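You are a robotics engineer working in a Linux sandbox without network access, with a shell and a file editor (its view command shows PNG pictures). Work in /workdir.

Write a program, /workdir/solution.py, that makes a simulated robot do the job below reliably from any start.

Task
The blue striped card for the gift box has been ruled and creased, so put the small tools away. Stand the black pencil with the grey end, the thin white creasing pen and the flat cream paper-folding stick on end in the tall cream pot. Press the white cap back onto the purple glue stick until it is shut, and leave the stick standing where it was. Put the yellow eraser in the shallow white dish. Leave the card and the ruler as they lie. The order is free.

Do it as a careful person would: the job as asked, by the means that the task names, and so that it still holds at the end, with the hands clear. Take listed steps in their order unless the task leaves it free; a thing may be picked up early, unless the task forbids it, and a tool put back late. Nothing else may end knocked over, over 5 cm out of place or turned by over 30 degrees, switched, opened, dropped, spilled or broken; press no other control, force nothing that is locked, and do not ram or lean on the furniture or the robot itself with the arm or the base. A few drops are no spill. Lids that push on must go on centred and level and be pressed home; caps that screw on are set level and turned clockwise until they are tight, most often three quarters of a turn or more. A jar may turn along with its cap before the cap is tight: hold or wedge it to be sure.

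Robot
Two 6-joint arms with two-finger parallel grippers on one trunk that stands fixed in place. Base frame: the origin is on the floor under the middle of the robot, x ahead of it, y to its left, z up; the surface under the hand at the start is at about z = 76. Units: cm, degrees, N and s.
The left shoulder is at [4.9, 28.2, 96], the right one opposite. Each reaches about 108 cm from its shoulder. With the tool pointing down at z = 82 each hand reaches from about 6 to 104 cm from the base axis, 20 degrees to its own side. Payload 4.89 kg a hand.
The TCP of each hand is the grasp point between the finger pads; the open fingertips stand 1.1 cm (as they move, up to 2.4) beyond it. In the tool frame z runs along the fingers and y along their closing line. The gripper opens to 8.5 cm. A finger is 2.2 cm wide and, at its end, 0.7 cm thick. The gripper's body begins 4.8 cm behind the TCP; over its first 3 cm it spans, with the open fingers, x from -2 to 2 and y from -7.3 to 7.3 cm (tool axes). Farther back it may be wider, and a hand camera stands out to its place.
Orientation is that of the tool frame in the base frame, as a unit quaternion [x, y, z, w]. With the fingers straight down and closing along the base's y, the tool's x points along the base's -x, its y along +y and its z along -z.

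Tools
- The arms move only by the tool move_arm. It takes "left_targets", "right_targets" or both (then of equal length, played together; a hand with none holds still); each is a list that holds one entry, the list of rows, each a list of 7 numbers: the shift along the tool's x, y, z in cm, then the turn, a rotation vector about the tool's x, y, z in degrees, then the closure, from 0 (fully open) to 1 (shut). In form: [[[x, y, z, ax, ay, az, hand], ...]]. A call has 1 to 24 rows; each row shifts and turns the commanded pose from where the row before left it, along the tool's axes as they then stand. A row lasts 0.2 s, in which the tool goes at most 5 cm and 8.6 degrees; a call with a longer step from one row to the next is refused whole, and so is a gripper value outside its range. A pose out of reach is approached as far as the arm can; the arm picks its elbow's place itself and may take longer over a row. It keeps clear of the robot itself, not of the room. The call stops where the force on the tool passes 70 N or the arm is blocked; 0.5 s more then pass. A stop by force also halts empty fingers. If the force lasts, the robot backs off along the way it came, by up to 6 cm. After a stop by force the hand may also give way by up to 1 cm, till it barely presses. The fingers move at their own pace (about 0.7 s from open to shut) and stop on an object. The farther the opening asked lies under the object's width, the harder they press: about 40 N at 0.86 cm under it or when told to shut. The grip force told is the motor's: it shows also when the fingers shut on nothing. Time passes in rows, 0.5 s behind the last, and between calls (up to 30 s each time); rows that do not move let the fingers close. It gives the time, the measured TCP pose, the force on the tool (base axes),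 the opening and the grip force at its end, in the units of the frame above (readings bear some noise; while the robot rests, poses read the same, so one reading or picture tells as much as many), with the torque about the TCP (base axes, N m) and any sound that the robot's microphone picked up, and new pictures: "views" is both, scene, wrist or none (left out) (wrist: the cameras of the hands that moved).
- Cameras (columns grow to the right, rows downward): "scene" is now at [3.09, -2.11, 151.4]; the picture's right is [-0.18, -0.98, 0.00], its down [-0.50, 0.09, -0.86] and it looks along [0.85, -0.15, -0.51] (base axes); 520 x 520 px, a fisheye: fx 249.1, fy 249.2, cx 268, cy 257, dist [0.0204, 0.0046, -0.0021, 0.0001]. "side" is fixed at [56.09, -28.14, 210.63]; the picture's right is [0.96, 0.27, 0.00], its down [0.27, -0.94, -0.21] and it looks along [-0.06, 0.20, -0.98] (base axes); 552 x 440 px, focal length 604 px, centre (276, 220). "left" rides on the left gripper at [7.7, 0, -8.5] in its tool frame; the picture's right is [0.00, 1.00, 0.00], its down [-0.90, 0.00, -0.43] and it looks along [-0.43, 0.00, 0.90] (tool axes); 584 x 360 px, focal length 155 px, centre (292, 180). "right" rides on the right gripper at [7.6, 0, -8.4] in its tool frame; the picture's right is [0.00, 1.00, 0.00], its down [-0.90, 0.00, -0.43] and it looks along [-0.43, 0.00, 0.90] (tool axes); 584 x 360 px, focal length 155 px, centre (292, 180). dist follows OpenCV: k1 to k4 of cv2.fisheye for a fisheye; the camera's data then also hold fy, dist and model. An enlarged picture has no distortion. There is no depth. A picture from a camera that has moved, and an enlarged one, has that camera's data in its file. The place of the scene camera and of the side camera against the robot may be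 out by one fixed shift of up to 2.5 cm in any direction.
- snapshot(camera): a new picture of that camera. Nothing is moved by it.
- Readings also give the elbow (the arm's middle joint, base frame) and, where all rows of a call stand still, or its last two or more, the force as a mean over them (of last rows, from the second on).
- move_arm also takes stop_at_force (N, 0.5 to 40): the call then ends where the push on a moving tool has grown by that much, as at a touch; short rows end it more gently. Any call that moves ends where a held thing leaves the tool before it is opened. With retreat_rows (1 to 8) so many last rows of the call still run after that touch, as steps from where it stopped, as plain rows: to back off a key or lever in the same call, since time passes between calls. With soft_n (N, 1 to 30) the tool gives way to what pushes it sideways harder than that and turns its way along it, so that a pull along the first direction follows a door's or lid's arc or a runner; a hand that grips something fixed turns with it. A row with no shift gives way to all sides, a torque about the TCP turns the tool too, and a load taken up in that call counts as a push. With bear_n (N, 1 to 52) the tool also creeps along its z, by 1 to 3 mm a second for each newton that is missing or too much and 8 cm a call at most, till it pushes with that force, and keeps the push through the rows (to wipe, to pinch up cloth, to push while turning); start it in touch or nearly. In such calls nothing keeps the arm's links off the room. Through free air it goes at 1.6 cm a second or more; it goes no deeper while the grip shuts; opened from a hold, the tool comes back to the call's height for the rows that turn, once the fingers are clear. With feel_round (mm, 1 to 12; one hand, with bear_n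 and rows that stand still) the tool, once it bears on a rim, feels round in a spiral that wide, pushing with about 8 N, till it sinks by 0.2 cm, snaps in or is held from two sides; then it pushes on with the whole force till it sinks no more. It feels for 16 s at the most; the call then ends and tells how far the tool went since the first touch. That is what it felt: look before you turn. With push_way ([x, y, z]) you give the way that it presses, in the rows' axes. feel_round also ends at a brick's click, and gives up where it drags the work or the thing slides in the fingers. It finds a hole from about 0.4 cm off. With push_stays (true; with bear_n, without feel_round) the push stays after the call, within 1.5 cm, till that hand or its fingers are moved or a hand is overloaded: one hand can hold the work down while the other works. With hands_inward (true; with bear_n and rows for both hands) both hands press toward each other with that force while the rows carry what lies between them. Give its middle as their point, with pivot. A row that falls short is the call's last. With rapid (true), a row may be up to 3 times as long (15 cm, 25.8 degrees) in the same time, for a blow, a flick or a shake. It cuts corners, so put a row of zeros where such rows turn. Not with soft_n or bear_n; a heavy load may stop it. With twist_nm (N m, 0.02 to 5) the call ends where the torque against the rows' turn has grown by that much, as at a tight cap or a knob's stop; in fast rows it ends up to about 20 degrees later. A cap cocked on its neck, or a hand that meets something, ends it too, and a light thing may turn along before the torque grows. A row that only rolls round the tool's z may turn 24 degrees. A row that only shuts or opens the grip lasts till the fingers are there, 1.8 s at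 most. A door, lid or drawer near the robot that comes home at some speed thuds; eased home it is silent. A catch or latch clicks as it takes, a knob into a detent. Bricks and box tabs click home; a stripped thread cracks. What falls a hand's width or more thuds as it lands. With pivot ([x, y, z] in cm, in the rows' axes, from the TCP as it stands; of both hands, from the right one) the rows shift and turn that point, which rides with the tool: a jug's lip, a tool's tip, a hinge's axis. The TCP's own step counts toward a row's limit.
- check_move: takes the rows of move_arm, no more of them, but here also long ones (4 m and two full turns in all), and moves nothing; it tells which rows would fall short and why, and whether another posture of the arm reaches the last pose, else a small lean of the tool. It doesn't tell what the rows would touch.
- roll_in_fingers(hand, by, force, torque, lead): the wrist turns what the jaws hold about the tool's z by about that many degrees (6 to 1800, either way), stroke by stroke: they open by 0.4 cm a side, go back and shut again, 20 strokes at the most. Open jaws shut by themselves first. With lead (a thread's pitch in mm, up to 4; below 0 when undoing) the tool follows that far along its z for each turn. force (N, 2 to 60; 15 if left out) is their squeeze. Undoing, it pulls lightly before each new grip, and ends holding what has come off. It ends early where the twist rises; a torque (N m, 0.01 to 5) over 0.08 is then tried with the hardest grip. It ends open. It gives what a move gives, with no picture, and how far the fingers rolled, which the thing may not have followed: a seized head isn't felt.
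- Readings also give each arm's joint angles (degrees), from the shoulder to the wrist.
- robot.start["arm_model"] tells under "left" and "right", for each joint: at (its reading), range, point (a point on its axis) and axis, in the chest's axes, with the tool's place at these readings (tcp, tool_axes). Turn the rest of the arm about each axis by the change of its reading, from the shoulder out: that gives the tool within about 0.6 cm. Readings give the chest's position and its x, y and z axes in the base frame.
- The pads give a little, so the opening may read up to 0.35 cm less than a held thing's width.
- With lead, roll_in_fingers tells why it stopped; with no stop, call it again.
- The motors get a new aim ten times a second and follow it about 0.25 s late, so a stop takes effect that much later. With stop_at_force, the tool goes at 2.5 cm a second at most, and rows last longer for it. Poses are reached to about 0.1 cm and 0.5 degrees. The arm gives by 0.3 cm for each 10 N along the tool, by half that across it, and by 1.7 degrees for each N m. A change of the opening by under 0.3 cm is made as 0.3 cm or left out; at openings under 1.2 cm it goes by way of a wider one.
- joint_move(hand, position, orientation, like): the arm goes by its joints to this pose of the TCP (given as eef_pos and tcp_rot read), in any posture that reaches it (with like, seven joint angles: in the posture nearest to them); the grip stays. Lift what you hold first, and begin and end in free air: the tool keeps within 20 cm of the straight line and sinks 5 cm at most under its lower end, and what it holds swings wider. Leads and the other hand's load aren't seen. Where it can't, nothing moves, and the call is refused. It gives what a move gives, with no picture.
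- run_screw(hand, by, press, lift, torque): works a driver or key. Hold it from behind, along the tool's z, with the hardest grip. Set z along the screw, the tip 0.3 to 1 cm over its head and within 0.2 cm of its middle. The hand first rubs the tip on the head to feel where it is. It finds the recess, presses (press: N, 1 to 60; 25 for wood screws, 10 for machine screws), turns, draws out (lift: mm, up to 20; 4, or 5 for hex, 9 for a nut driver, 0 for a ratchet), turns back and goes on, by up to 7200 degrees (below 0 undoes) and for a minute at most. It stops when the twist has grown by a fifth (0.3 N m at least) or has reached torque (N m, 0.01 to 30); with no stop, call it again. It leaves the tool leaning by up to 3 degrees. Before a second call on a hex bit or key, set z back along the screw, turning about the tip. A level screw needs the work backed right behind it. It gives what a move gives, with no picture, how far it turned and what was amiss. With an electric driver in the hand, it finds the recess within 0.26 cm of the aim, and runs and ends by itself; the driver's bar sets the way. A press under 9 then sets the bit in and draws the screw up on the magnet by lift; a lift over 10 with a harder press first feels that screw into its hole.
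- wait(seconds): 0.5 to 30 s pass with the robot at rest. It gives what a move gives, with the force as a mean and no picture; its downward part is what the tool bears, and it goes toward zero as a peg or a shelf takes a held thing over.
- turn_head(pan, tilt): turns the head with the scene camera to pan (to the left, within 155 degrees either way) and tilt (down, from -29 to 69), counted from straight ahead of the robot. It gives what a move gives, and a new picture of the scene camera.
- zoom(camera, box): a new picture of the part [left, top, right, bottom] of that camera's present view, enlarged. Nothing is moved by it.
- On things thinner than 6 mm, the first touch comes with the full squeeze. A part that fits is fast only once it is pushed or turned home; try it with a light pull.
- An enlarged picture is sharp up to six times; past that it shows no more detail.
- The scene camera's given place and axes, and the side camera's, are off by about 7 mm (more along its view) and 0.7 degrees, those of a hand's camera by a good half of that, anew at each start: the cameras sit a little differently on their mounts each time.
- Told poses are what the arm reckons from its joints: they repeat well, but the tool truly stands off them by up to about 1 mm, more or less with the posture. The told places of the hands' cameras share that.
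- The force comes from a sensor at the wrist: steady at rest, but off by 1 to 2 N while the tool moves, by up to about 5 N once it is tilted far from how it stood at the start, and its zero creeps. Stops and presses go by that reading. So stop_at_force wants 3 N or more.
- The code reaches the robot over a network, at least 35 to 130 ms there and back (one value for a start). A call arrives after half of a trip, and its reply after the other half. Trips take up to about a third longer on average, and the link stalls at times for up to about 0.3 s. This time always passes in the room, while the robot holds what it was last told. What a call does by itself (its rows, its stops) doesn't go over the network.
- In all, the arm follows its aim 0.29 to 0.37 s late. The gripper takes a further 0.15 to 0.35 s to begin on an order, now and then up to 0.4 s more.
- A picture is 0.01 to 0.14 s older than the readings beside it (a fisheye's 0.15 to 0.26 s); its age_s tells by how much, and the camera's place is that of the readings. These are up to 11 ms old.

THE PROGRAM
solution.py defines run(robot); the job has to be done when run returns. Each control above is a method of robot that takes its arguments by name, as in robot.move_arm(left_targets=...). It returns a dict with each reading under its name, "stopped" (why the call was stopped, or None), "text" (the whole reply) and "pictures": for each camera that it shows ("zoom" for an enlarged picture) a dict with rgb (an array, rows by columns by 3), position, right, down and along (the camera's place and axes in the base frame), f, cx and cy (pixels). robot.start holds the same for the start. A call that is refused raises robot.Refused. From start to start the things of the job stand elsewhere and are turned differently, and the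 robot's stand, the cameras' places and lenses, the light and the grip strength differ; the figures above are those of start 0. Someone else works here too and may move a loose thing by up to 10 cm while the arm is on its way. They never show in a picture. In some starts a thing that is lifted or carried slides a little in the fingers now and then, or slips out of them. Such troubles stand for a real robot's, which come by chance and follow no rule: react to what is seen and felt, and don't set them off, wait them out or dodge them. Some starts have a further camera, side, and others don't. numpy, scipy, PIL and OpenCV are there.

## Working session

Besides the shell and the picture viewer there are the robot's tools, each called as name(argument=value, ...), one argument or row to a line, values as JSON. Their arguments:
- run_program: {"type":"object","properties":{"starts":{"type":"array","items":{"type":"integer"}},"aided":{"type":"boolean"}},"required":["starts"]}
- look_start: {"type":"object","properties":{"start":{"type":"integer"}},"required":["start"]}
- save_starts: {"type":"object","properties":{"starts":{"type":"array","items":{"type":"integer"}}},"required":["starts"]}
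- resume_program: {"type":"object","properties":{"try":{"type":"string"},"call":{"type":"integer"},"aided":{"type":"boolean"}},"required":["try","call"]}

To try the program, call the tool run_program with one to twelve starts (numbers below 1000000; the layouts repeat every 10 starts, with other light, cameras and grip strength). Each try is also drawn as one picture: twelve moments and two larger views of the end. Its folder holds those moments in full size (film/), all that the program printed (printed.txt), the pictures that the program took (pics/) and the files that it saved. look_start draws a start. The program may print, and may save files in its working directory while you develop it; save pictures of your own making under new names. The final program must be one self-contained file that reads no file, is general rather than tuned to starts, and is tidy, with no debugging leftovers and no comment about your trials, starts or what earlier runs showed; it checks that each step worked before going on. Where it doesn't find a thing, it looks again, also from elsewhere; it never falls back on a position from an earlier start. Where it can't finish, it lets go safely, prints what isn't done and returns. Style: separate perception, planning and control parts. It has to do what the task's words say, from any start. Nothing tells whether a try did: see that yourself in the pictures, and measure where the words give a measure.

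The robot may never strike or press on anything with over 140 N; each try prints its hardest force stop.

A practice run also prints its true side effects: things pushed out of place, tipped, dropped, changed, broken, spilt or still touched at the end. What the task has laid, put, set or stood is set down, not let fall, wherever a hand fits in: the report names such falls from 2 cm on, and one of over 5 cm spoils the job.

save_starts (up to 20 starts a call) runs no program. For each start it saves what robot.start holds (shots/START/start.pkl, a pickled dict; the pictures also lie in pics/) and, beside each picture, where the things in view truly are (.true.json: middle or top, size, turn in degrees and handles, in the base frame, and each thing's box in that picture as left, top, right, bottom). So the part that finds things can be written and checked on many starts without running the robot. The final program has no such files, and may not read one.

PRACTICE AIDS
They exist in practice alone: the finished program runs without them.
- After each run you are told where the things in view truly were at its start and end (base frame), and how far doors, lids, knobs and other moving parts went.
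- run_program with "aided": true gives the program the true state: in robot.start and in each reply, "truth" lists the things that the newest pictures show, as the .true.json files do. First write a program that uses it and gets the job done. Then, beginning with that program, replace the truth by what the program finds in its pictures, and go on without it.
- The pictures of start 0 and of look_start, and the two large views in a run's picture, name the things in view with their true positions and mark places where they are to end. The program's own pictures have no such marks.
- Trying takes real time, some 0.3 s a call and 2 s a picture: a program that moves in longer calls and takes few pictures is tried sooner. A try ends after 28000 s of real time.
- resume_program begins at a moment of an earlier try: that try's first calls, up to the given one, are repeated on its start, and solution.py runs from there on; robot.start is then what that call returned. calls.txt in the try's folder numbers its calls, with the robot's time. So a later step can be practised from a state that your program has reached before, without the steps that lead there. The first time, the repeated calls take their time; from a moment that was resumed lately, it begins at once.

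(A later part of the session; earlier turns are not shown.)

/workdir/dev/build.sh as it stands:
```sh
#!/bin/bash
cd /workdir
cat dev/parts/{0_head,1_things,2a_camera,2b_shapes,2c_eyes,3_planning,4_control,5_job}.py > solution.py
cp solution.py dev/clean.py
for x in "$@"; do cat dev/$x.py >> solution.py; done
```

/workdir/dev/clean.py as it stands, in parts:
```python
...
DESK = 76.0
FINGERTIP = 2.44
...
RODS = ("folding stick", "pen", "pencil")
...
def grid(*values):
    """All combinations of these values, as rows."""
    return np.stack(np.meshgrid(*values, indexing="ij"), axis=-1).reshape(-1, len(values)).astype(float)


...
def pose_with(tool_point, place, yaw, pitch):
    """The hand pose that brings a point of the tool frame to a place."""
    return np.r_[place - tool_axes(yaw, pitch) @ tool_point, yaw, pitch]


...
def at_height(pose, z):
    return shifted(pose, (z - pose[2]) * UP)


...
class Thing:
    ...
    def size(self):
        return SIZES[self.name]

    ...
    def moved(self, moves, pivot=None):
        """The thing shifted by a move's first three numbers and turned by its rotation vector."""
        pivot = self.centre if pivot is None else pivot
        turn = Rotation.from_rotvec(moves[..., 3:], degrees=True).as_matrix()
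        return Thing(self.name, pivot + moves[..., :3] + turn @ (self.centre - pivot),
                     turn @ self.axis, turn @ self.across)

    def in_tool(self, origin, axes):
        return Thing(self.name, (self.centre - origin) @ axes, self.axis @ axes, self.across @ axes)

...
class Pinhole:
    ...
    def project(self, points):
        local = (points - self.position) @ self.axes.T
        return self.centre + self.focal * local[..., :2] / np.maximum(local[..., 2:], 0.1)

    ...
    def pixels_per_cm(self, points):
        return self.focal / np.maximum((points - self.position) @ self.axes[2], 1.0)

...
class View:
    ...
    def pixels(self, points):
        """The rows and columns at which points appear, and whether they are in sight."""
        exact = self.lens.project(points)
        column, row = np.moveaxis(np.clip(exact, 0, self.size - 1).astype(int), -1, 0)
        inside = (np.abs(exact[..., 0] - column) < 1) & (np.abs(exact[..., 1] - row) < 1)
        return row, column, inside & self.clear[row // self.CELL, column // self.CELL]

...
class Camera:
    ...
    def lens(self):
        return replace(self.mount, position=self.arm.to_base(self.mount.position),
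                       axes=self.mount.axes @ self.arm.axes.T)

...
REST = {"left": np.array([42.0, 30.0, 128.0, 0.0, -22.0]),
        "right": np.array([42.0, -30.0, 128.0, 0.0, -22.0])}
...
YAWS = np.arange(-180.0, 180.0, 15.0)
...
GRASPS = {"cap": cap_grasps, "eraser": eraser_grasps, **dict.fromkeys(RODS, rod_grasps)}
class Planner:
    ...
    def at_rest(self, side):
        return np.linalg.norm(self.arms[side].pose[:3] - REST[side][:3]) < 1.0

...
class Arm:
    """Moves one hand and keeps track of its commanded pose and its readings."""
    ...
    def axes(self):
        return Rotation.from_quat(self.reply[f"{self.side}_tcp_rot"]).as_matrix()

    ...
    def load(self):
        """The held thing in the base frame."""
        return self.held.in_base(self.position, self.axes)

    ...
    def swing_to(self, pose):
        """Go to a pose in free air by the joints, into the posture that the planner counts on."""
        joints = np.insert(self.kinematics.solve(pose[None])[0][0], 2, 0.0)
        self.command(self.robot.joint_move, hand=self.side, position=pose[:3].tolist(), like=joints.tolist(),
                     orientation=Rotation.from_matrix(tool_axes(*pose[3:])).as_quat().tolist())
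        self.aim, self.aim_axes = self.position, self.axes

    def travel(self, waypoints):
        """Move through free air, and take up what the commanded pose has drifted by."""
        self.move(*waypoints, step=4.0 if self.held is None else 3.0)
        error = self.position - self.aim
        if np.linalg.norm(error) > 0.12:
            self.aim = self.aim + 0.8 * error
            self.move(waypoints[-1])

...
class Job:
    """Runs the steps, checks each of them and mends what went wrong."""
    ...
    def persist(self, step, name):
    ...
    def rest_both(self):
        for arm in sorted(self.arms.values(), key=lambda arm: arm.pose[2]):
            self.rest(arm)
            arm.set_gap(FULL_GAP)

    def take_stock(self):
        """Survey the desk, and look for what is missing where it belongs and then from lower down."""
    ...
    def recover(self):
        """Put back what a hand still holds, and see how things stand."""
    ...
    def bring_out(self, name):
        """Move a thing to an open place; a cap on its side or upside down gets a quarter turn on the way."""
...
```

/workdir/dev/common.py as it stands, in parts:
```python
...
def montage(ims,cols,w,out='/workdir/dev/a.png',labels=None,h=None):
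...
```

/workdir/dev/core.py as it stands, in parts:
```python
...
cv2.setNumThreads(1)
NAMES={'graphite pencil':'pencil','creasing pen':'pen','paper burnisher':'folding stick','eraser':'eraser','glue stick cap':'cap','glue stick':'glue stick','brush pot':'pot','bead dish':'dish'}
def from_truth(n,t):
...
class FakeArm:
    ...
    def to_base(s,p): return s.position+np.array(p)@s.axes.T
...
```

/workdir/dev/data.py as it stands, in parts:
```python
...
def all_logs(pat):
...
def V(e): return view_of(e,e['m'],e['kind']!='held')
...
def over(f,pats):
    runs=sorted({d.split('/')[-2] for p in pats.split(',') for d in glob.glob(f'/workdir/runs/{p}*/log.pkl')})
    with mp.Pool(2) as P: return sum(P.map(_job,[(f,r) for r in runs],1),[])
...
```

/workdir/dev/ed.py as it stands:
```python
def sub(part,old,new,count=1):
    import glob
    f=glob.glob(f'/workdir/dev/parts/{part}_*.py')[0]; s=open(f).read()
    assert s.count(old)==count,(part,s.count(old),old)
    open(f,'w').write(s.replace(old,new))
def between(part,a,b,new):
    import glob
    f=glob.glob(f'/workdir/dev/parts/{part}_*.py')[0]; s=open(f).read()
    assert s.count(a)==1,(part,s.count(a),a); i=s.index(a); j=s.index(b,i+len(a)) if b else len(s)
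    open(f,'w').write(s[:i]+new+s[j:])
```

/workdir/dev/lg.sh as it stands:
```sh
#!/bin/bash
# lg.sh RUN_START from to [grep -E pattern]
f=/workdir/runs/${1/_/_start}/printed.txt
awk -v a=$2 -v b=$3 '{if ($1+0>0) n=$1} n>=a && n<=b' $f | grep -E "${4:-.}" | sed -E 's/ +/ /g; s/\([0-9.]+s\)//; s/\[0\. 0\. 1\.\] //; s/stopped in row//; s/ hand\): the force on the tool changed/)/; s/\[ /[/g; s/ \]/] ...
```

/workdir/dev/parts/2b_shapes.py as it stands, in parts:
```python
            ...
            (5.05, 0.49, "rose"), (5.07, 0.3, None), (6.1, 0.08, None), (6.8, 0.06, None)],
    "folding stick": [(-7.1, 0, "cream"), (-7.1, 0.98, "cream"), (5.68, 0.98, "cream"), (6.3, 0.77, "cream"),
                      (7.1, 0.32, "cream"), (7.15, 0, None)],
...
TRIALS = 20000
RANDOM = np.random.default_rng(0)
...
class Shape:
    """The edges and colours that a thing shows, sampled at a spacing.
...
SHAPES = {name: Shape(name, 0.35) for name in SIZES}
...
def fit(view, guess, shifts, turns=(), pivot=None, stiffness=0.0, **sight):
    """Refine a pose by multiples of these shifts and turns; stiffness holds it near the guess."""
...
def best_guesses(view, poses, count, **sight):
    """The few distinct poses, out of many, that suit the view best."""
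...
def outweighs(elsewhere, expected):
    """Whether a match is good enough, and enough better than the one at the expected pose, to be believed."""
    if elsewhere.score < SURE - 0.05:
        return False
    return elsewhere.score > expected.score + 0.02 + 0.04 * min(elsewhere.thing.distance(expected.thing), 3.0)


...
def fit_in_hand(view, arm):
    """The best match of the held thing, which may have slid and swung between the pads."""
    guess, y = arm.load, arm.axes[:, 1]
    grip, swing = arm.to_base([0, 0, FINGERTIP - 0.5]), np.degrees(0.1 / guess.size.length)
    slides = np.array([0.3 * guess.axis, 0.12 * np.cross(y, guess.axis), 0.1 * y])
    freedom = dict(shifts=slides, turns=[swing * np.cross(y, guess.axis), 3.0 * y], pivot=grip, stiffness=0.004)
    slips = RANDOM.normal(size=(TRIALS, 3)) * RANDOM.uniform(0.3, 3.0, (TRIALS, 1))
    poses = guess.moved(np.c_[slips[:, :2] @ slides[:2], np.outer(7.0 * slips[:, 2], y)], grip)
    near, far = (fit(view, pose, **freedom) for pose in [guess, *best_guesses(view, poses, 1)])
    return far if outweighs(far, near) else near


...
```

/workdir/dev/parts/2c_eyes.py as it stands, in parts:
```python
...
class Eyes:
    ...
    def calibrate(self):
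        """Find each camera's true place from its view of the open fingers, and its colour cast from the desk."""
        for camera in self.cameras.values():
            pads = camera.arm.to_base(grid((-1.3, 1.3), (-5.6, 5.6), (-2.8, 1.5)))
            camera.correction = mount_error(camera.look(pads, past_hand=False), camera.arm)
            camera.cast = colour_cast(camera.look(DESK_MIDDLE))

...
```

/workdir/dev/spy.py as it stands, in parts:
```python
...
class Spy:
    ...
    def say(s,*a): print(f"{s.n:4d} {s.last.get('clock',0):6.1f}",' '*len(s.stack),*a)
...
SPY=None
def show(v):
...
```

View /workdir/dev/a.png

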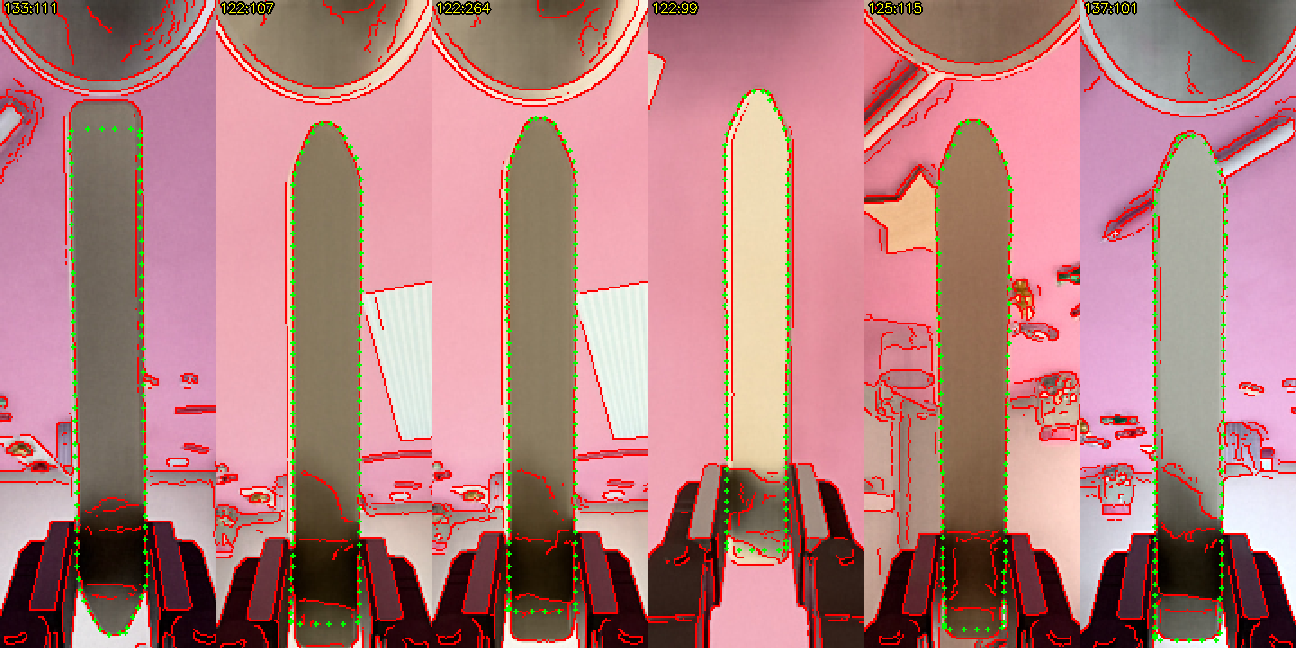

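```bash
cd /workdir/dev && export OMP_NUM_THREADS=1 OPENBLAS_NUM_THREADS=1 && cat > t_fs2.py <<'EOF'
from data import *
import core,copy
def variant(w,half):
    P=core.PROFILES; old=P['folding stick']
    P['folding stick']=[(a,half if r==0.98 else r,c) for a,r,c in old]
    S=Shape('folding stick',0.35); P['folding stick']=old
    k=np.where(S.edges[:,4]!=0,w,1); S.edges,S.onward,S.stretches=(np.repeat(x,k,0) for x in(S.edges,S.onward,S.stretches))
    return S
VAR={(w,h):variant(w,h) for w in(1,3,5) for h in(0.98,0.95,0.92)}
def f(run,L):
    E=[e for e in L['log'] if e['kind']=='held' and e['held']['name']=='folding stick' and 'folding stick' in e['fresh']]
    vs=[V(e) for e in E]
    for key,S in VAR.items():
        core.SHAPES['folding stick']=S; h=None
        for e,v in zip(E,vs):
            a=FakeArm(e)
            if e['tag'][0]!='pick' and h: a.held=h
            e0=(a.load.centre-e['truth']['folding stick']['centre'])@a.axes
            if e['tag'][0]=='pick' and key==(1,.98): yield 'prior',(0,*e0)
            sc,t=fit_in_hand(v,a); h=t.in_tool(a.position,a.axes)
            yield key,(sc,*((t.centre-e['truth']['folding stick']['centre'])@a.axes))
R=defaultdict(list)
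for k,r in over(f,'014,015,016'): R[k].append(r)
for k,r in R.items():
    r=np.array(r); print(k,len(r),'score',np.percentile(r[:,0],(0,10,50)),'mean',r[:,1:].mean(0),'sd',r[:,1:].std(0),'max',np.abs(r[:,1:]).max(0))
EOF
time python t_fs2.py
```

```text
prior 24 score [0. 0. 0.] mean [ 0.01 -0.02  0.01] sd [0.09 0.08 0.06] max [0.16 0.14 0.13]
(1, 0.98) 43 score [0.45 0.62 0.69] mean [ 0.07 -0.02  0.18] sd [0.18 0.08 0.22] max [0.64 0.17 0.96]
(1, 0.95) 43 score [0.46 0.63 0.68] mean [ 0.03 -0.02  0.04] sd [0.13 0.08 0.18] max [0.26 0.18 0.69]
(1, 0.92) 43 score [0.43 0.59 0.66] mean [ 0.01 -0.01 -0.05] sd [0.17 0.09 0.26] max [0.43 0.19 0.99]
(3, 0.98) 43 score [0.4  0.59 0.67] mean [ 0.08 -0.02  0.14] sd [0.18 0.08 0.26] max [0.77 0.19 1.28]
(3, 0.95) 43 score [0.42 0.59 0.65] mean [ 0.03 -0.02  0.02] sd [0.12 0.08 0.14] max [0.27 0.19 0.47]
(3, 0.92) 43 score [0.46 0.58 0.64] mean [-0.   -0.01 -0.07] sd [0.16 0.09 0.22] max [0.43 0.2  0.8 ]
(5, 0.98) 43 score [0.4  0.58 0.65] mean [ 0.1  -0.02  0.13] sd [0.2  0.08 0.28] max [0.76 0.18 1.3 ]
(5, 0.95) 43 score [0.4  0.57 0.63] mean [ 0.04 -0.02  0.  ] sd [0.13 0.08 0.19] max [0.29 0.18 0.67]
(5, 0.92) 43 score [0.4  0.57 0.62] mean [ 0.01 -0.01 -0.05] sd [0.15 0.09 0.23] max [0.43 0.2  1.04]
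real	2m16.576s
user	4m23.183s
sys	0m0.394s
```

```bash
cd /workdir/dev && export OMP_NUM_THREADS=1 OPENBLAS_NUM_THREADS=1 && python - <<'EOF'
from ed import *
sub('2b','(-7.1, 0.98, "cream"), (5.68, 0.98, "cream")','(-7.1, 0.95, "cream"), (5.68, 0.95, "cream")')
EOF
cat > t_fs3.py <<'EOF'
from data import *
import core
def variant(n,w):
    S=Shape(n,0.35); k=np.where(S.edges[:,3]==0,w,1); S.edges,S.onward,S.stretches=(np.repeat(x,k,0) for x in(S.edges,S.onward,S.stretches))
    return S
def fih(view,arm,st):
    guess, y = arm.load, arm.axes[:, 1]
    grip, swing = arm.to_base([0, 0, FINGERTIP - 0.5]), np.degrees(0.1 / guess.size.length)
    slides = np.array([0.3 * guess.axis, 0.12 * np.cross(y, guess.axis), 0.1 * y])
    freedom = dict(shifts=slides, turns=[swing * np.cross(y, guess.axis), 3.0 * y], pivot=grip)
    slips = RANDOM.normal(size=(TRIALS, 3)) * RANDOM.uniform(0.3, 3.0, (TRIALS, 1))
    poses = guess.moved(np.c_[slips[:, :2] @ slides[:2], np.outer(7.0 * slips[:, 2], y)], grip)
    near, far = (fit(view, pose, stiffness=s, **freedom) for pose,s in zip([guess, *best_guesses(view, poses, 1)],(st,.004)))
    return far if outweighs(far, near) else near
def f(run,L):
  for n in RODS:
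    E=[e for e in L['log'] if e['kind']=='held' and e['held']['name']==n and n in e['fresh']]
    vs=[V(e) for e in E]
    for w,st in ((1,.004),(1,.015),(3,.004),(3,.015)):
        core.SHAPES[n]=variant(n,w); h=None
        for e,v in zip(E,vs):
            a=FakeArm(e); rng=np.random.default_rng(e['call'])
            if e['tag'][0]=='pick': h0=a.held
            elif h: a.held=h
            sc,t=fih(v,a,st); h=t.in_tool(a.position,a.axes)
            yield (n[:6],0,w,st),(sc,*((t.centre-e['truth'][n]['centre'])@a.axes))
            if e['tag'][0]!='pick':
                a.held=h0.moved(np.r_[h0.axis*rng.choice([-1,1])*rng.uniform(0.2,0.7),0,rng.normal(0,8),0],np.array([0,0,2.]))
                sc,t=fih(v,a,st)
                yield (n[:6],1,w,st),(sc,*((t.centre-e['truth'][n]['centre'])@a.axes))
R=defaultdict(list)
for k,r in over(f,'014,015,016'): R[k].append(r)
for k,r in sorted(R.items()):
    r=np.array(r); print(k,len(r),'score',np.percentile(r[:,0],(0,10,50)),'rms',np.sqrt((r[:,1:]**2).mean(0)),'max',np.abs(r[:,1:]).max(0))
EOF
time python t_fs3.py
```

```text
('foldin', 0, 1, 0.004) 43 score [0.44 0.63 0.69] rms [0.16 0.08 0.22] max [0.51 0.18 0.7 ]
('foldin', 0, 1, 0.015) 43 score [0.46 0.63 0.68] rms [0.12 0.09 0.18] max [0.29 0.18 0.7 ]
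('foldin', 0, 3, 0.004) 43 score [0.41 0.6  0.65] rms [0.13 0.09 0.17] max [0.29 0.19 0.55]
('foldin', 0, 3, 0.015) 43 score [0.42 0.59 0.65] rms [0.11 0.08 0.18] max [0.23 0.18 0.7 ]
('foldin', 1, 1, 0.004) 19 score [0.43 0.58 0.65] rms [0.33 0.08 0.36] max [0.86 0.18 0.98]
('foldin', 1, 1, 0.015) 19 score [0.4  0.54 0.64] rms [0.31 0.08 0.34] max [0.91 0.19 0.67]
('foldin', 1, 3, 0.004) 19 score [0.42 0.55 0.62] rms [0.29 0.08 0.31] max [0.88 0.18 0.69]
('foldin', 1, 3, 0.015) 19 score [0.4  0.54 0.61] rms [0.4  0.08 0.34] max [1.03 0.18 0.67]
('pen', 0, 1, 0.004) 43 score [0.32 0.51 0.66] rms [0.11 0.14 0.12] max [0.23 0.32 0.33]
('pen', 0, 1, 0.015) 43 score [0.32 0.5  0.66] rms [0.11 0.14 0.18] max [0.24 0.32 0.68]
('pen', 0, 3, 0.004) 43 score [0.32 0.51 0.66] rms [0.12 0.14 0.1 ] max [0.25 0.31 0.25]
('pen', 0, 3, 0.015) 43 score [0.32 0.51 0.66] rms [0.12 0.14 0.13] max [0.25 0.31 0.57]
('pen', 1, 1, 0.004) 22 score [0.33 0.41 0.59] rms [0.14 0.11 0.4 ] max [0.25 0.19 1.05]
('pen', 1, 1, 0.015) 22 score [0.29 0.33 0.6 ] rms [0.19 0.11 0.41] max [0.67 0.2  0.87]
('pen', 1, 3, 0.004) 22 score [0.32 0.47 0.57] rms [0.12 0.1  0.36] max [0.22 0.19 0.97]
('pen', 1, 3, 0.015) 22 score [0.29 0.36 0.6 ] rms [0.19 0.11 0.38] max [0.68 0.19 0.76]
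('pencil', 0, 1, 0.004) 41 score [0.42 0.57 0.72] rms [0.17 0.09 0.2 ] max [0.48 0.2  0.76]
('pencil', 0, 1, 0.015) 41 score [0.38 0.56 0.68] rms [0.16 0.09 0.14] max [0.46 0.17 0.3 ]
('pencil', 0, 3, 0.004) 41 score [0.38 0.49 0.67] rms [0.19 0.09 0.29] max [0.67 0.2  1.31]
('pencil', 0, 3, 0.015) 41 score [0.32 0.49 0.66] rms [0.14 0.09 0.14] max [0.38 0.17 0.31]
('pencil', 1, 1, 0.004) 19 score [0.39 0.46 0.64] rms [0.41 0.07 0.4 ] max [1.03 0.17 0.82]
('pencil', 1, 1, 0.015) 19 score [0.36 0.41 0.58] rms [0.45 0.07 0.58] max [1.17 0.17 1.24]
('pencil', 1, 3, 0.004) 19 score [0.31 0.39 0.53] rms [0.45 0.07 0.44] max [1.18 0.18 1.07]
('pencil', 1, 3, 0.015) 19 score [0.29 0.34 0.5 ] rms [0.43 0.07 0.47] max [1.17 0.17 1.24]
real	3m49.052s
user	7m29.810s
sys	0m0.467s
```

```bash
cd /workdir/dev && python - <<'EOF'
from ed import *
sub('2b','pivot=grip, stiffness=0.004)','pivot=grip, stiffness=0.007)')
EOF
cat > fault.py <<'EOF'


def truth_cap(R):
    t=R.T.get('cap'); R.say('TRUE cap',t and (t['centre'],t['tilt'],t['yaw']),'cap' in R.fresh)
def lay_down(job,name='cap'):
    """quarter turn for an upright cap"""
    old=GRASPS['cap']
    GRASPS['cap']=lambda cap:[(pose_with([0,0,FINGERTIP-0.3],cap.centre,y,p),0.0) for y,p in grid(YAWS,(45,-45))]
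    try: job.bring_out(name)
    finally: GRASPS['cap']=old
def flip(job,name='cap'):
    old=GRASPS['cap']
    GRASPS['cap']=lambda cap:old(replace(cap,axis=-cap.axis))[:2]
    try: job.bring_out(name)
    finally: GRASPS['cap']=old
def faulty(job):
    R=SPY
    job.rest_both(); job.eyes.calibrate(); job.take_stock()
    for f in (lay_down,flip):
        try: f(job)
        except Setback as s: print('INJECT failed',f.__name__,s); job.recover()
        job.world.things.pop('cap',None); job.take_stock(); truth_cap(R); R.say('KNOWN',show(job.world.things.get('cap')))
    move=Arm.move
    def lazy(arm,*w,**k):
        if k.get('rest')==2 and k.get('step')==0.1: R.say('SKIP press'); return False
        return move(arm,*w,**k)
    Arm.move=lazy
    for _ in range(2):
        job.persist(job.shut_glue,'cap'); truth_cap(R)
    for arm in job.arms.values():
        if not job.planner.at_rest(arm.side):
            arm.travel([at_height(arm.pose,DESK+28)]); arm.swing_to(REST[arm.side]); R.say('after swing',arm.pose,arm.reply[arm.side+'_joint angles'])
    job.take_stock(); truth_cap(R)
Job.run=faulty
EOF
./build.sh spy fault
```

```text
(no output)
```

run_program(
  starts=[141,144,147],
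  aided=true,
)

```text
start 141: the program ran to its end; ended at 309 s after 190 calls; force stops 0; side effects: glue stick/cap tipped; picture: runs/017_start141/film.png
truly, at the start (base frame, cm): graphite pencil middle [89.7, 9.3, 76.4], turned -60.0 degrees; brush pot middle [50.3, -13.2, 80.5], turned -79.0 degrees; creasing pen middle [75.2, -10.0, 76.5], turned 127.0 degrees; paper burnisher middle [77.6, -24.4, 76.3], turned 95.0 degrees; glue stick middle [43.4, -2.5, 79.7], turned -59.0 degrees; eraser middle [71.6, -28.5, 76.5], turned -144.0 degrees; bead dish middle [55.9, -41.8, 77.9], turned -54.0 degrees; glue stick cap middle [48.0, 0.0, 77.2], turned -90.0 degrees; gift tag middle [66.5, -45.5, 76.0], its own corners [[62.4, -42.0, 76.0], [61.7, -47.9, 76.0], [70.6, -49.0, 76.0], [71.3, -43.1, 76.0]], 100% lying open; gift tag middle [67.0, -36.0, 76.0], its own corners [[62.2, -33.4, 76.0], [62.8, -39.4, 76.0], [71.7, -38.6, 76.0], [71.2, -32.6, 76.0]], 100% lying open; ink pad lid middle [67.4, -58.0, 77.7], turned to -0.0 degrees (shut 0.0, open 150.0); ink pad middle [67.5, -58.0, 76.7], turned -90.0 degrees
truly, at the end (base frame, cm): graphite pencil middle [89.7, 9.3, 76.4], turned -60.0 degrees; brush pot middle [50.3, -13.2, 80.5], turned -79.0 degrees; creasing pen middle [75.2, -10.0, 76.5], turned 127.0 degrees; paper burnisher middle [77.6, -24.4, 76.3], turned 95.0 degrees; glue stick middle [43.4, -2.5, 79.7], turned -59.0 degrees; eraser middle [71.6, -28.5, 76.5], turned -144.0 degrees; bead dish middle [55.9, -41.8, 77.9], turned -54.0 degrees
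truly, parts that move: ink pad lid turns from 0 (shut) to 150 (open) degrees: -0 at the start, -0 to -0 on the way, -0 at the end

start 144: the program ran to its end; ended at 458 s after 284 calls; force stops 0; side effects: none; picture: runs/017_start144/film.png
truly, at the start (base frame, cm): graphite pencil middle [79.6, 11.2, 76.4], turned 147.0 degrees; brush pot middle [54.9, 9.3, 80.5], turned 45.0 degrees; creasing pen middle [72.7, -13.8, 76.5], turned 173.0 degrees; paper burnisher middle [73.0, -21.0, 76.3], turned 25.0 degrees; glue stick middle [65.9, 1.1, 79.7], turned 112.0 degrees; eraser middle [86.0, -16.3, 76.5], turned -42.0 degrees; bead dish middle [42.6, -26.5, 77.9], turned 47.0 degrees; glue stick cap middle [48.0, 5.0, 77.2], turned -90.0 degrees; striped card middle [77.5, 15.4, 76.0], its own corners [[62.5, 26.4, 76.0], [62.3, 5.0, 76.0], [92.0, 4.6, 76.0], [92.2, 26.1, 76.0]], 100% lying open; bonbon charm middle [70.4, 34.0, 76.3], turned -117.0 degrees; gift tag middle [66.5, -40.5, 76.0], its own corners [[62.4, -37.0, 76.0], [61.7, -42.9, 76.0], [70.6, -44.0, 76.0], [71.3, -38.1, 76.0]], 100% lying open; ink pad lid middle [67.4, -53.0, 77.7], turned to -0.0 degrees (shut 0.0, open 150.0); gift tag middle [67.0, -31.0, 76.0], its own corners [[62.2, -28.4, 76.0], [62.8, -34.4, 76.0], [71.7, -33.6, 76.0], [71.2, -27.6, 76.0]], 100% lying open; ink pad middle [67.5, -53.0, 76.7], turned -90.0 degrees; star stamp middle [79.0, -43.0, 79.0], turned -98.0 degrees; wooden star middle [82.4, -33.0, 76.2], turned -90.0 degrees
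truly, at the end (base frame, cm): graphite pencil middle [79.6, 11.2, 76.4], turned 147.0 degrees; brush pot middle [54.9, 9.3, 80.5], turned 45.0 degrees; creasing pen middle [72.7, -13.8, 76.5], turned 173.0 degrees; paper burnisher middle [73.0, -21.0, 76.3], turned 25.0 degrees; glue stick middle [65.8, 1.1, 79.7], turned 115.0 degrees; eraser middle [86.0, -16.3, 76.5], turned -42.0 degrees; bead dish middle [42.6, -26.5, 77.9], turned 47.0 degrees
truly, parts that move: ink pad lid turns from 0 (shut) to 150 (open) degrees: -0 at the start, -0 to -0 on the way, -0 at the end

start 147: the program ran to its end; ended at 309 s after 173 calls; force stops 0; side effects: glue stick/cap tipped; picture: runs/017_start147/film.png
truly, at the start (base frame, cm): graphite pencil middle [81.7, 7.0, 76.4], turned -158.0 degrees; brush pot middle [40.9, -2.7, 80.5], turned -136.0 degrees; creasing pen middle [54.9, -6.6, 76.5], turned -69.0 degrees; paper burnisher middle [57.1, -22.7, 76.3], turned -160.0 degrees; glue stick middle [41.2, 34.7, 79.7], turned 105.0 degrees; eraser middle [77.1, -21.3, 76.5], turned 97.0 degrees; bead dish middle [42.4, -26.1, 77.9], turned 172.0 degrees; bonbon charm middle [65.4, 34.0, 76.3], turned -117.0 degrees; striped card middle [72.5, 15.4, 76.0], its own corners [[57.5, 26.4, 76.0], [57.3, 5.0, 76.0], [87.0, 4.6, 76.0], [87.2, 26.1, 76.0]], 100% lying open; gift tag middle [62.0, -31.0, 76.0], its own corners [[57.2, -28.4, 76.0], [57.8, -34.4, 76.0], [66.7, -33.6, 76.0], [66.2, -27.6, 76.0]], 100% lying open; red paper middle [66.0, 55.0, 76.0], its own corners [[58.0, 61.9, 76.0], [59.1, 47.0, 76.0], [74.0, 48.0, 76.0], [73.0, 63.0, 76.0]], 100% lying open; gift tag middle [61.5, -40.5, 76.0], its own corners [[57.4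, -37.0, 76.0], [56.7, -42.9, 76.0], [65.6, -44.0, 76.0], [66.3, -38.1, 76.0]], 100% lying open; glue stick cap middle [43.0, 5.0, 77.2], turned -90.0 degrees; navy pencil middle [87.8, 40.6, 76.3], turned -151.0 degrees; coloured pencil middle [88.9, 40.3, 76.3], turned -151.0 degrees; coloured pencil middle [89.6, 39.8, 76.3], turned -151.0 degrees
truly, at the end (base frame, cm): graphite pencil middle [81.7, 7.0, 76.4], turned -158.0 degrees; brush pot middle [40.9, -2.7, 80.5], turned -136.0 degrees; creasing pen middle [54.9, -6.6, 76.5], turned -69.0 degrees; paper burnisher middle [57.1, -22.7, 76.3], turned -160.0 degrees; glue stick middle [41.2, 34.7, 79.7], turned 105.0 degrees; eraser middle [77.1, -21.3, 76.5], turned 97.0 degrees; bead dish middle [42.4, -26.1, 77.9], turned 172.0 degrees
truly, parts that move: ink pad lid turns from 0 (shut) to 150 (open) degrees: -0 at the start, -0 to -0 on the way, -0 at the end
```

```bash
cd /workdir/dev && for s in 141 144 147; do echo == $s; ./lg.sh 017_$s 20 400 "stop:|best_grasp|HEARD|Setback|INJECT|TRUE|KNOWN|SKIP|swing|JOINT|press_cap|hook|fit_on_stick|bring_out|CRASH|Giving|best .*<cap|measure .*cap|fit_in_hand"; done
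```

```text
== 141
 22 12.3 best 0.73 <cap [48.16 -0.12 77.25] err(stale) [0.16 -0.12 0.05]> next [0.43]
 22 12.3 best 0.77 <cap [48.08 -0.22 77.25] err(stale) [0.08 -0.22 0.05]> next [0.59]
 22 12.3 bring_out cap
 22 12.3 best_grasp -> right [49.39 0.54 78.76 30. 45.] gap 4.1 
 31 44.3 measure right cap -> 0.04 
 36 54.0 fit_in_hand -> 0.92 <cap [47.69 -0.06 80.11] [0.05 0.03 1.] err [-0.21 -0.06 -0.19]> 
 44 68.1 stop:  11 (right hand): the force on the tool change [55.48 0.78 78.54] [1.9 -6. -0.7]
INJECT failed lay_down the cap cannot be made out from close by
 64 82.6 best 0.42 <cap [57.01 -0.08 77.25] err(stale) [0.21 0.02 0.15]> next [0.31]
 64 82.6 best 0.60 <cap [56.94 -0.44 77.13] [-0.77 0.63 0.] err(stale) [0.14 -0.34 0.03]> next [0.38]
 78 109.6 best 0.41 <cap [57.02 -0.08 77.25] err(stale) [0.22 0.02 0.15]> next [0.3]
 78 109.6 best 0.59 <cap [56.94 -0.44 77.13] [-0.77 0.63 0.] err(stale) [0.14 -0.34 0.03]> next [0.56]
 81 136.2 fit_on_stick -> 0.51 <cap [42.96 -2.7 82.9] [-0.37 -0.11 0.92] err [-13.84 -2.6 5.8] BIGERR> 
 86 140.8 best 0.40 <cap [68.67 -34.08 77.13] [-0.25 -0.97 0.] err [11.87 -33.98 0.03] BIGERR> next [0.33]
 91 146.1 best 0.61 <cap [56.64 -0.33 77.13] [-0.53 -0.85 0.] err [-0.16 -0.23 0.03]> next [0.52]
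 91 146.1 TRUE cap ([56.8, -0.1, 77.1], 89, -121.0) True
 91 146.1 KNOWN <cap [56.64 -0.33 77.13] [-0.53 -0.85 0.] err [-0.16 -0.23 0.03]>
 91 146.1 bring_out cap
 91 146.1 best_grasp -> left [57.45 0.95 78.64 -122.27 -45.] gap 4.1 
 96 156.3 best_grasp -> left [58.26 -0.97 78.64 -28.54 45.] gap 4.1 
 100 163.8 best_grasp -> left [57.64 0.98 78.64 -119.3 -45.] gap 4.1 
 104 171.3 best_grasp -> left [58.28 -0.98 78.64 -28.27 45.] gap 4.1 
 108 178.6 best_grasp -> left [57.7 0.96 78.64 -119.9 -45.] gap 4.1 
 112 185.8 best_grasp -> left [58.27 -1. 78.64 -28.48 45.] gap 4.1 
INJECT failed flip the cap does not stay put
 132 202.1 best 0.44 <cap [56.97 -0.03 77.25] err(stale) [0.17 0.07 0.15]> next [0.34]
 132 202.1 best 0.56 <cap [56.95 -0.46 77.13] [0.86 -0.52 0.] err(stale) [0.15 -0.36 0.03]> next [0.56]
 135 223.9 fit_on_stick -> 0.41 <cap [42.92 -2.63 83.02] [-0.39 -0.09 0.92] err [-13.88 -2.53 5.92] BIGERR> 
 141 229.2 best 0.41 <cap [69.29 -33.98 77.13] [0.09 1. 0.] err [12.49 -33.88 0.03] BIGERR> next [0.33]
 146 234.0 best 0.61 <cap [56.79 -0.37 77.13] [-0.52 -0.85 0.] err [-0.01 -0.27 0.03]> next [0.55]
 162 242.7 best 0.43 <cap [56.99 -0.03 77.25] err(stale) [0.19 0.07 0.15]> next [0.32]
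 162 242.7 best 0.59 <cap [56.93 -0.46 77.13] [0.83 -0.55 0.] err(stale) [0.13 -0.36 0.03]> next [0.56]
 165 265.9 fit_on_stick -> 0.38 <cap [42.89 -2.51 83.01] [-0.41 0.01 0.91] err [-13.91 -2.41 5.91] BIGERR> 
 165 265.9 TRUE cap ([56.8, -0.1, 77.1], 89, -121.0) True
 165 265.9 KNOWN None
 165 265.9 TRUE cap ([56.8, -0.1, 77.1], 89, -121.0) True
 165 265.9 TRUE cap ([56.8, -0.1, 77.1], 89, -121.0) True
 168 271.4 JOINT MOVE
 168 271.4 after swing [41.97 30.01 127.99 -0.16 -22.01] [-3.2, -28.1, 0.0, 98.4, 92.3, 88.6, -3.0]
 182 274.0 best 0.41 <cap [56.96 -0.1 77.25] err(stale) [0.16 -0. 0.15]> next [0.34]
 182 274.0 best 0.59 <cap [56.93 -0.46 77.13] [0.83 -0.56 0.] err(stale) [0.13 -0.36 0.03]> next [0.56]
 186 300.9 fit_on_stick -> 0.44 <cap [42.93 -2.67 83.01] [-0.4 -0.1 0.91] err [-13.87 -2.57 5.91] BIGERR> 
 186 300.9 TRUE cap ([56.8, -0.1, 77.1], 89, -121.0) True
== 144
 22 12.5 best 0.68 <cap [47.96 4.77 77.25] err(stale) [-0.04 -0.23 0.05]> next [0.46]
 22 12.5 best 0.78 <cap [47.77 4.46 77.25] err(stale) [-0.23 -0.54 0.05]> next [0.55]
 22 12.5 bring_out cap
 22 12.5 best_grasp -> left [47.38 3. 78.76 -105. 45.] gap 4.1 
 26 42.4 best_grasp -> left [47.24 3.78 78.76 -120. 45.] gap 4.1 
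 31 47.1 measure left cap -> 0.03 
 36 57.1 fit_in_hand -> 0.93 <cap [47.99 5.14 80.21] [-0.02 -0.02 1.] err [-0.01 0.14 -0.09]> 
 43 72.0 stop:  11 (left) [55.65 -4.75 78.57] [-0.3 0. 0.9]
 46 75.5 measure left cap -> 0.14 
 62 85.6 best 0.61 <cap [56.94 -4.31 77.13] [0.82 0.57 0.] err(stale) [-0.06 -0.21 0.03]> next [0.61]
 62 85.6 best 0.48 <cap [56.92 -4.63 77.25] err(stale) [-0.08 -0.53 0.15]> next [0.4]
 62 85.6 TRUE cap ([57.0, -4.1, 77.1], 90, 120.0) False
 62 85.6 KNOWN <cap [56.95 -4.33 77.13] [-0.82 -0.58 0.] err(stale) [-0.05 -0.23 0.03]>
 62 85.6 bring_out cap
INJECT failed flip there is no way to grasp the cap
 76 114.0 best 0.61 <cap [56.94 -4.32 77.13] [0.82 0.57 0.] err(stale) [-0.06 -0.22 0.03]> next [0.33]
 76 114.0 best 0.57 <cap [56.82 -4.47 77.13] [-0.87 -0.5 0.] err(stale) [-0.18 -0.37 0.03]> next [0.5]
 90 139.9 best 0.58 <cap [56.94 -4.33 77.13] [-0.82 -0.58 0.] err(stale) [-0.06 -0.23 0.03]> next [0.26]
 90 139.9 best 0.47 <cap [56.93 -4.64 77.25] err(stale) [-0.07 -0.54 0.15]> next [0.39]
 90 139.9 TRUE cap ([57.0, -4.1, 77.1], 90, 120.0) False
 90 139.9 KNOWN <cap [56.94 -4.33 77.13] [-0.82 -0.58 0.] err(stale) [-0.06 -0.23 0.03]>
 90 139.9 bring_out cap
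 90 139.9 best_grasp -> left [55.7 -5.2 78.64 35.21 -45.] gap 4.1 
 99 173.0 measure left cap -> 0.17 
 104 182.6 fit_in_hand -> 0.27 <cap [57.12 -4.18 80.28] [-0.86 -0.51 -0.01] err [-0.08 0.02 -0.02]> 
 109 190.7 stop:  12 (left hand): the held thing left the tool; [54.3 -4.86 82.69] [-0.2 0.7 -0.9]
Setback with the cap: the left arm stopped:  12 (left hand): the held thing left the tool; the commanded pose is now the measured one.
 127 203.1 best 0.50 <cap [53.63 -5.27 77.13] [-0.92 0.39 0.] err(stale) [-0.07 -0.27 0.03]> next [0.35]
 127 203.1 best 0.60 <cap [53.53 -5.51 77.13] [-0.85 0.53 0.] err(stale) [-0.17 -0.51 0.03]> next [0.39]
 127 203.1 bring_out cap
 127 203.1 best_grasp -> right [52.25 -4.71 78.64 -32.04 -45.] gap 4.1 
 137 230.5 measure right cap -> 0.27 
 142 240.1 fit_in_hand -> 0.61 <cap [53.53 -5.01 80.25] [-0.87 0.49 -0.01] err [-0.17 0.19 -0.05]> 
 148 249.3 stop:  8 (right) [54.23 -4.77 78.99] [0.2 1.9 -0.2]
 151 252.8 measure right cap -> 2.69 
 151 252.8 bring_out cap
 151 252.8 best_grasp -> right [54.41 -4.88 78.76 -30. 45.] gap 4.1 
 157 255.6 measure right cap -> 0.01 
 162 265.4 fit_in_hand -> 0.95 <cap [53.04 -4.02 80.26] [-0.06 0.03 -1.] err [-0.06 0.08 -0.04]> 
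 169 277.4 stop:  11 (right hand): the force on the tool change [51.63 -3.21 78.58] [-0.1 -0.4 0.8]
Setback with the cap: the cap cannot be made out from close by.
 189 291.8 best 0.49 <cap [52.97 -3.87 77.13] [-0.87 0.48 0.] err(stale) [-0.03 -0.17 0.03]> next [0.27]
 189 291.8 best 0.65 <cap [52.91 -4.09 77.13] [0.86 -0.5 0.] err(stale) [-0.09 -0.39 0.03]> next [0.62]
 189 291.8 bring_out cap
 189 291.8 best_grasp -> right [54.22 -4.86 78.64 149.68 -45.] gap 4.1 
 199 326.6 measure right cap -> 0.06 
 204 336.1 fit_in_hand -> 0.42 <cap [52.91 -3.75 80.23] [0.87 -0.48 0.] err [-0.09 -0.05 -0.07]> 
 211 351.1 stop:  8 (right) [54.35 -4.8 78.94] [0.6 1.3 -0.4]
 214 354.5 measure right cap -> 0.12 
 214 354.5 TRUE cap ([53.1, -4.2, 77.2], 0, 159.0) True
 214 354.5 best_grasp -> right [53.1 -4.11 79.35 30. 0.] gap 4.1 
 224 363.4 measure right cap -> 0.19 
 229 373.4 fit_in_hand -> 0.74 <cap [53.18 -4.16 80.11] err [-0.02 0.04 -0.09]> 
 238 379.8 fit_in_hand -> 0.81 <cap [67.01 1.71 86.21] [0. 0.01 1.] err [0.01 0.01 -0.09]> 
 241 385.8 stop:  12 (right hand): the force on the tool change [66.11 1.14 86.7] [-0.1 0. 1.4]
 249 400.0 fit_in_hand -> 0.80 <cap [65.79 0.98 83.57] [0.01 0.01 1.] err [-0.01 -0.02 -0.03]> 
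 249 400.0 hook_cap right -> 0.99 
 250 400.0 SKIP press
 254 405.6 fit_on_stick -> 0.75 <cap [65.75 1.01 83.59] [-0. 0. 1.] err [-0.05 -0.09 -0.01]> 
 254 405.6 press_cap ['right']
 262 417.5 HEARD ['heard: snap']
 265 422.1 fit_on_stick -> 0.77 <cap [65.79 1.03 83.08] err [-0.01 -0.07 -0.02]> 
 265 422.1 TRUE cap ([65.8, 1.1, 83.1], 0, 160.0) True
 268 427.5 JOINT MOVE
 268 427.5 after swing [42. -30.04 127.98 0.04 -22.15] [-3.2, -28.1, 0.0, 98.6, 92.6, 88.7, -2.8]
 282 430.8 best 0.30 <cap [39.25 -28.73 77.13] [-1. -0.09 0.] err(stale) [-26.55 -29.83 -5.97]> next [0.26]
 282 430.8 best 0.44 <cap [69.12 -29.26 77.13] [-0.04 1. 0.] err(stale) [3.32 -30.36 -5.97]> next [0.36]
 282 430.8 TRUE cap ([65.8, 1.1, 83.1], 0, 160.0) False
== 147
 22 11.1 best 0.72 <cap [42.65 4.97 77.25] err(stale) [-0.35 -0.03 0.05]> next [0.43]
 22 11.1 best 0.48 <cap [53.47 -23.67 77.13] [-0.34 0.94 0.] err(stale) [10.47 -28.67 -0.07]> next [0.47]
 22 11.1 bring_out cap
 22 11.1 best_grasp -> right [43.41 6.28 78.76 60. 45.] gap 4.1 
 29 48.5 measure right cap -> 0.01 
 34 57.3 fit_in_hand -> 0.86 <cap [43. 4.92 80.25] [0.06 0.02 1.] err [-0. 0.02 -0.05]> 
 41 70.2 stop:  11 (right hand): the force on the tool change [55.7 4.75 78.74] [1.3 0.5 2.6]
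INJECT failed lay_down the cap cannot be made out from close by
 61 84.9 best 0.49 <cap [93.58 -51.44 77.13] [0.8 0.6 0.] err(stale) [36.88 -55.04 0.03]> next [0.42]
 61 84.9 best 0.47 <cap [57.1 3.94 77.13] [0.81 -0.59 0.] err(stale) [0.4 0.34 0.03]> next [0.47]
 66 123.8 fit_on_stick -> 0.48 <cap [40.82 34.72 82.92] [-0.4 -0.02 0.92] err [-15.88 31.12 5.82] BIGERR> 
 71 129.4 best 0.30 <cap [63.08 -32.79 77.25] err(stale) [6.38 -36.39 0.15]> next [0.29]
 76 134.4 best 0.79 <cap [56.87 3.73 77.13] [-0.87 0.49 0.] err [0.17 0.13 0.03]> next [0.78]
 91 142.4 best 0.42 <cap [56.44 3.59 77.25] err(stale) [-0.26 -0.01 0.15]> next [0.38]
 91 142.4 best 0.45 <cap [58.82 -21.77 77.13] [-0.31 0.95 0.] err(stale) [2.12 -25.37 0.03]> next [0.44]
 95 178.2 fit_on_stick -> 0.48 <cap [40.81 34.79 82.96] [-0.39 0.02 0.92] err [-15.89 31.19 5.86] BIGERR> 
 100 183.8 best 0.35 <cap [64.21 -32.6 77.13] [0.39 -0.92 0.] err(stale) [7.51 -36.2 0.03]> next [0.34]
 106 189.2 best 0.53 <cap [56.89 3.73 77.13] [-0.86 0.51 0.] err [0.19 0.13 0.03]> next [0.53]
 111 193.3 best 0.28 <cap [74.27 22.74 77.13] [-0.49 -0.87 0.] err [17.57 19.14 0.03] BIGERR> next [0.18]
 117 199.9 best 0.41 <cap [93.28 -48.33 77.13] [-0.65 -0.76 0.] err(stale) [36.58 -51.93 0.03]> next [0.4]
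 122 204.3 best 0.35 <cap [77.04 -19.73 77.13] [-0.99 0.12 0.] err [20.34 -23.33 0.03] BIGERR> next [0.27]
 129 215.5 best 0.34 <cap [84.02 58.8 77.13] [-1. 0.07 0.] err(stale) [27.32 55.2 0.03]> next [0.33]
 129 215.5 TRUE cap ([56.7, 3.6, 77.1], 90, -120.0) False
 129 215.5 KNOWN None
 129 215.5 bring_out cap
INJECT failed flip the cap has not been found
 144 223.6 best 0.38 <cap [56.46 3.55 77.25] err(stale) [-0.24 -0.05 0.15]> next [0.34]
 144 223.6 best 0.49 <cap [59.48 -21.46 77.13] [-0.34 0.94 0.] err(stale) [2.78 -25.06 0.03]> next [0.46]
 148 256.6 fit_on_stick -> 0.42 <cap [40.75 34.78 82.99] [-0.41 0.01 0.91] err [-15.95 31.18 5.89] BIGERR> 
 164 266.8 best 0.36 <cap [56.33 3.53 77.25] err(stale) [-0.37 -0.07 0.15]> next [0.33]
 164 266.8 best 0.46 <cap [54.34 -23.36 77.13] [-0.34 0.94 0.] err(stale) [-2.36 -26.96 0.03]> next [0.45]
 168 300.7 fit_on_stick -> 0.47 <cap [40.82 34.77 82.93] [-0.39 0.02 0.92] err [-15.88 31.17 5.83] BIGERR> 
 168 300.7 TRUE cap ([56.7, 3.6, 77.1], 90, -120.0) True
 168 300.7 KNOWN None
 168 300.7 TRUE cap ([56.7, 3.6, 77.1], 90, -120.0) True
 168 300.7 TRUE cap ([56.7, 3.6, 77.1], 90, -120.0) True
Giving up: the right arm stopped: it fell short.
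 171 306.0 JOINT MOVE
```

```bash
cd /workdir/dev && export OMP_NUM_THREADS=1 OPENBLAS_NUM_THREADS=1 && cat > t_cap.py <<'EOF'
from data import *
ims=[];lab=[]
for run,L in all_logs(sys.argv[1]):
    seen=set()
    for e in L['log']:
        T=e['truth'].get('cap')
        if not T or T['tilt']<30 or e['kind'] not in('measure','held','scan','survey') or e['kind']=='measure' and e['tag'][1]!='cap': continue
        key=(e['kind'],*(e['tool'][0]//2),*np.round(T['centre']))
        if key in seen: continue
        seen.add(key); v=V(e); c=np.array(T['centre'])
        if not v.pixels(c[None])[2][0]: continue
        P=v.lens.project(c); r=int(2.6*v.lens.pixels_per_cm(c))
        im=cv2.getRectSubPix(v.rgb,(2*r,2*r),tuple(P)); ims.append(cv2.resize(im,(180,180),interpolation=cv2.INTER_CUBIC)); lab.append(f"{e['id'][4:]} {e['kind'][:4]} {T['tilt']}")
print(len(ims)); montage(ims[:35],7,180,labels=lab[:35],h=180)
EOF
python t_cap.py 017
```

```text
0Traceback (most recent call last):
  File "/workdir/dev/t_cap.py", line 14, in <module>
    print(len(ims)); montage(ims[:35],7,180,labels=lab[:35],h=180)
                     ~~~~~~~^^^^^^^^^^^^^^^^^^^^^^^^^^^^^^^^^^^^^^
  File "/workdir/dev/common.py", line 27, in montage
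    cv2.imwrite(out,M[...,::-1])
    ~~~~~~~~~~~^^^^^^^^^^^^^^^^^
cv2.error: OpenCV(4.12.0) /io/opencv/modules/imgcodecs/src/loadsave.cpp:1146: error: (-215:Assertion failed) !_img.empty() in function 'imwrite'
```

View /workdir/dev/a.png

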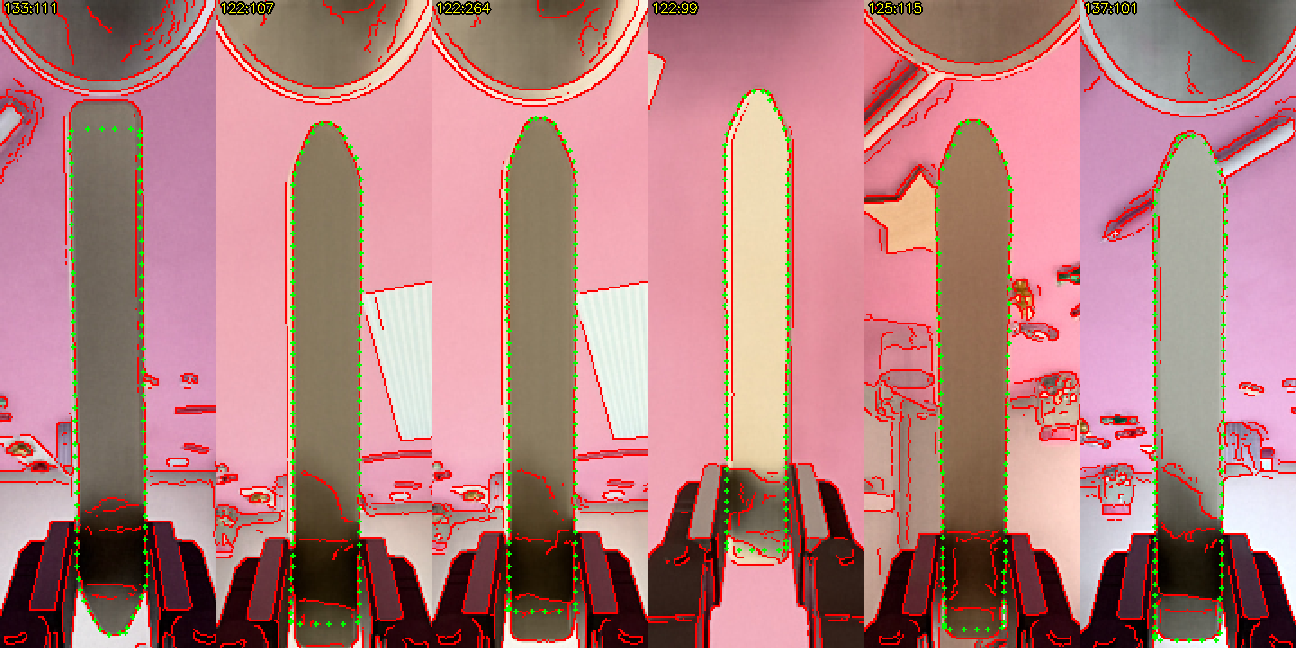

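```bash
cd /workdir/dev && export OMP_NUM_THREADS=1 OPENBLAS_NUM_THREADS=1 && sed -n 10,28p common.py; python t_cap.py '017*'
```

```text
def logs(pat='01[1-9]*'):
    for d in sorted(glob.glob(f'/workdir/runs/{pat}')):
        try: L=pickle.load(open(d+'/log.pkl','rb'))
        except Exception: continue
        for i,e in enumerate(L['log']): e['id']=d.split('/')[-1].replace('start','')+f':{i}'
        yield d.split('/')[-1],L
def rgb(e): return cv2.imdecode(e['png'],1)
def entry(id):
    r,i=id.split(':'); a,b=r.split('_')
    L=next(logs(f'{a}_start{b}'))[1]; return L['log'][int(i)],L
def montage(ims,cols,w,out='/workdir/dev/a.png',labels=None,h=None):
    h=h or int(w*ims[0].shape[0]/ims[0].shape[1]); M=np.zeros((-(-len(ims)//cols)*h,cols*w,3),np.uint8)
    for k,im in enumerate(ims):
        sc=min(w/im.shape[1],h/im.shape[0])
        im=cv2.resize(im,(int(im.shape[1]*sc),int(im.shape[0]*sc)),interpolation=cv2.INTER_AREA if sc<1 else cv2.INTER_CUBIC)
        if labels: cv2.putText(im,labels[k],(3,12),0,0.42,(0,0,0),3);cv2.putText(im,labels[k],(3,12),0,0.42,(255,255,0),1)
        M[k//cols*h:k//cols*h+im.shape[0],k%cols*w:k%cols*w+im.shape[1]]=im
    cv2.imwrite(out,M[...,::-1])
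32
```

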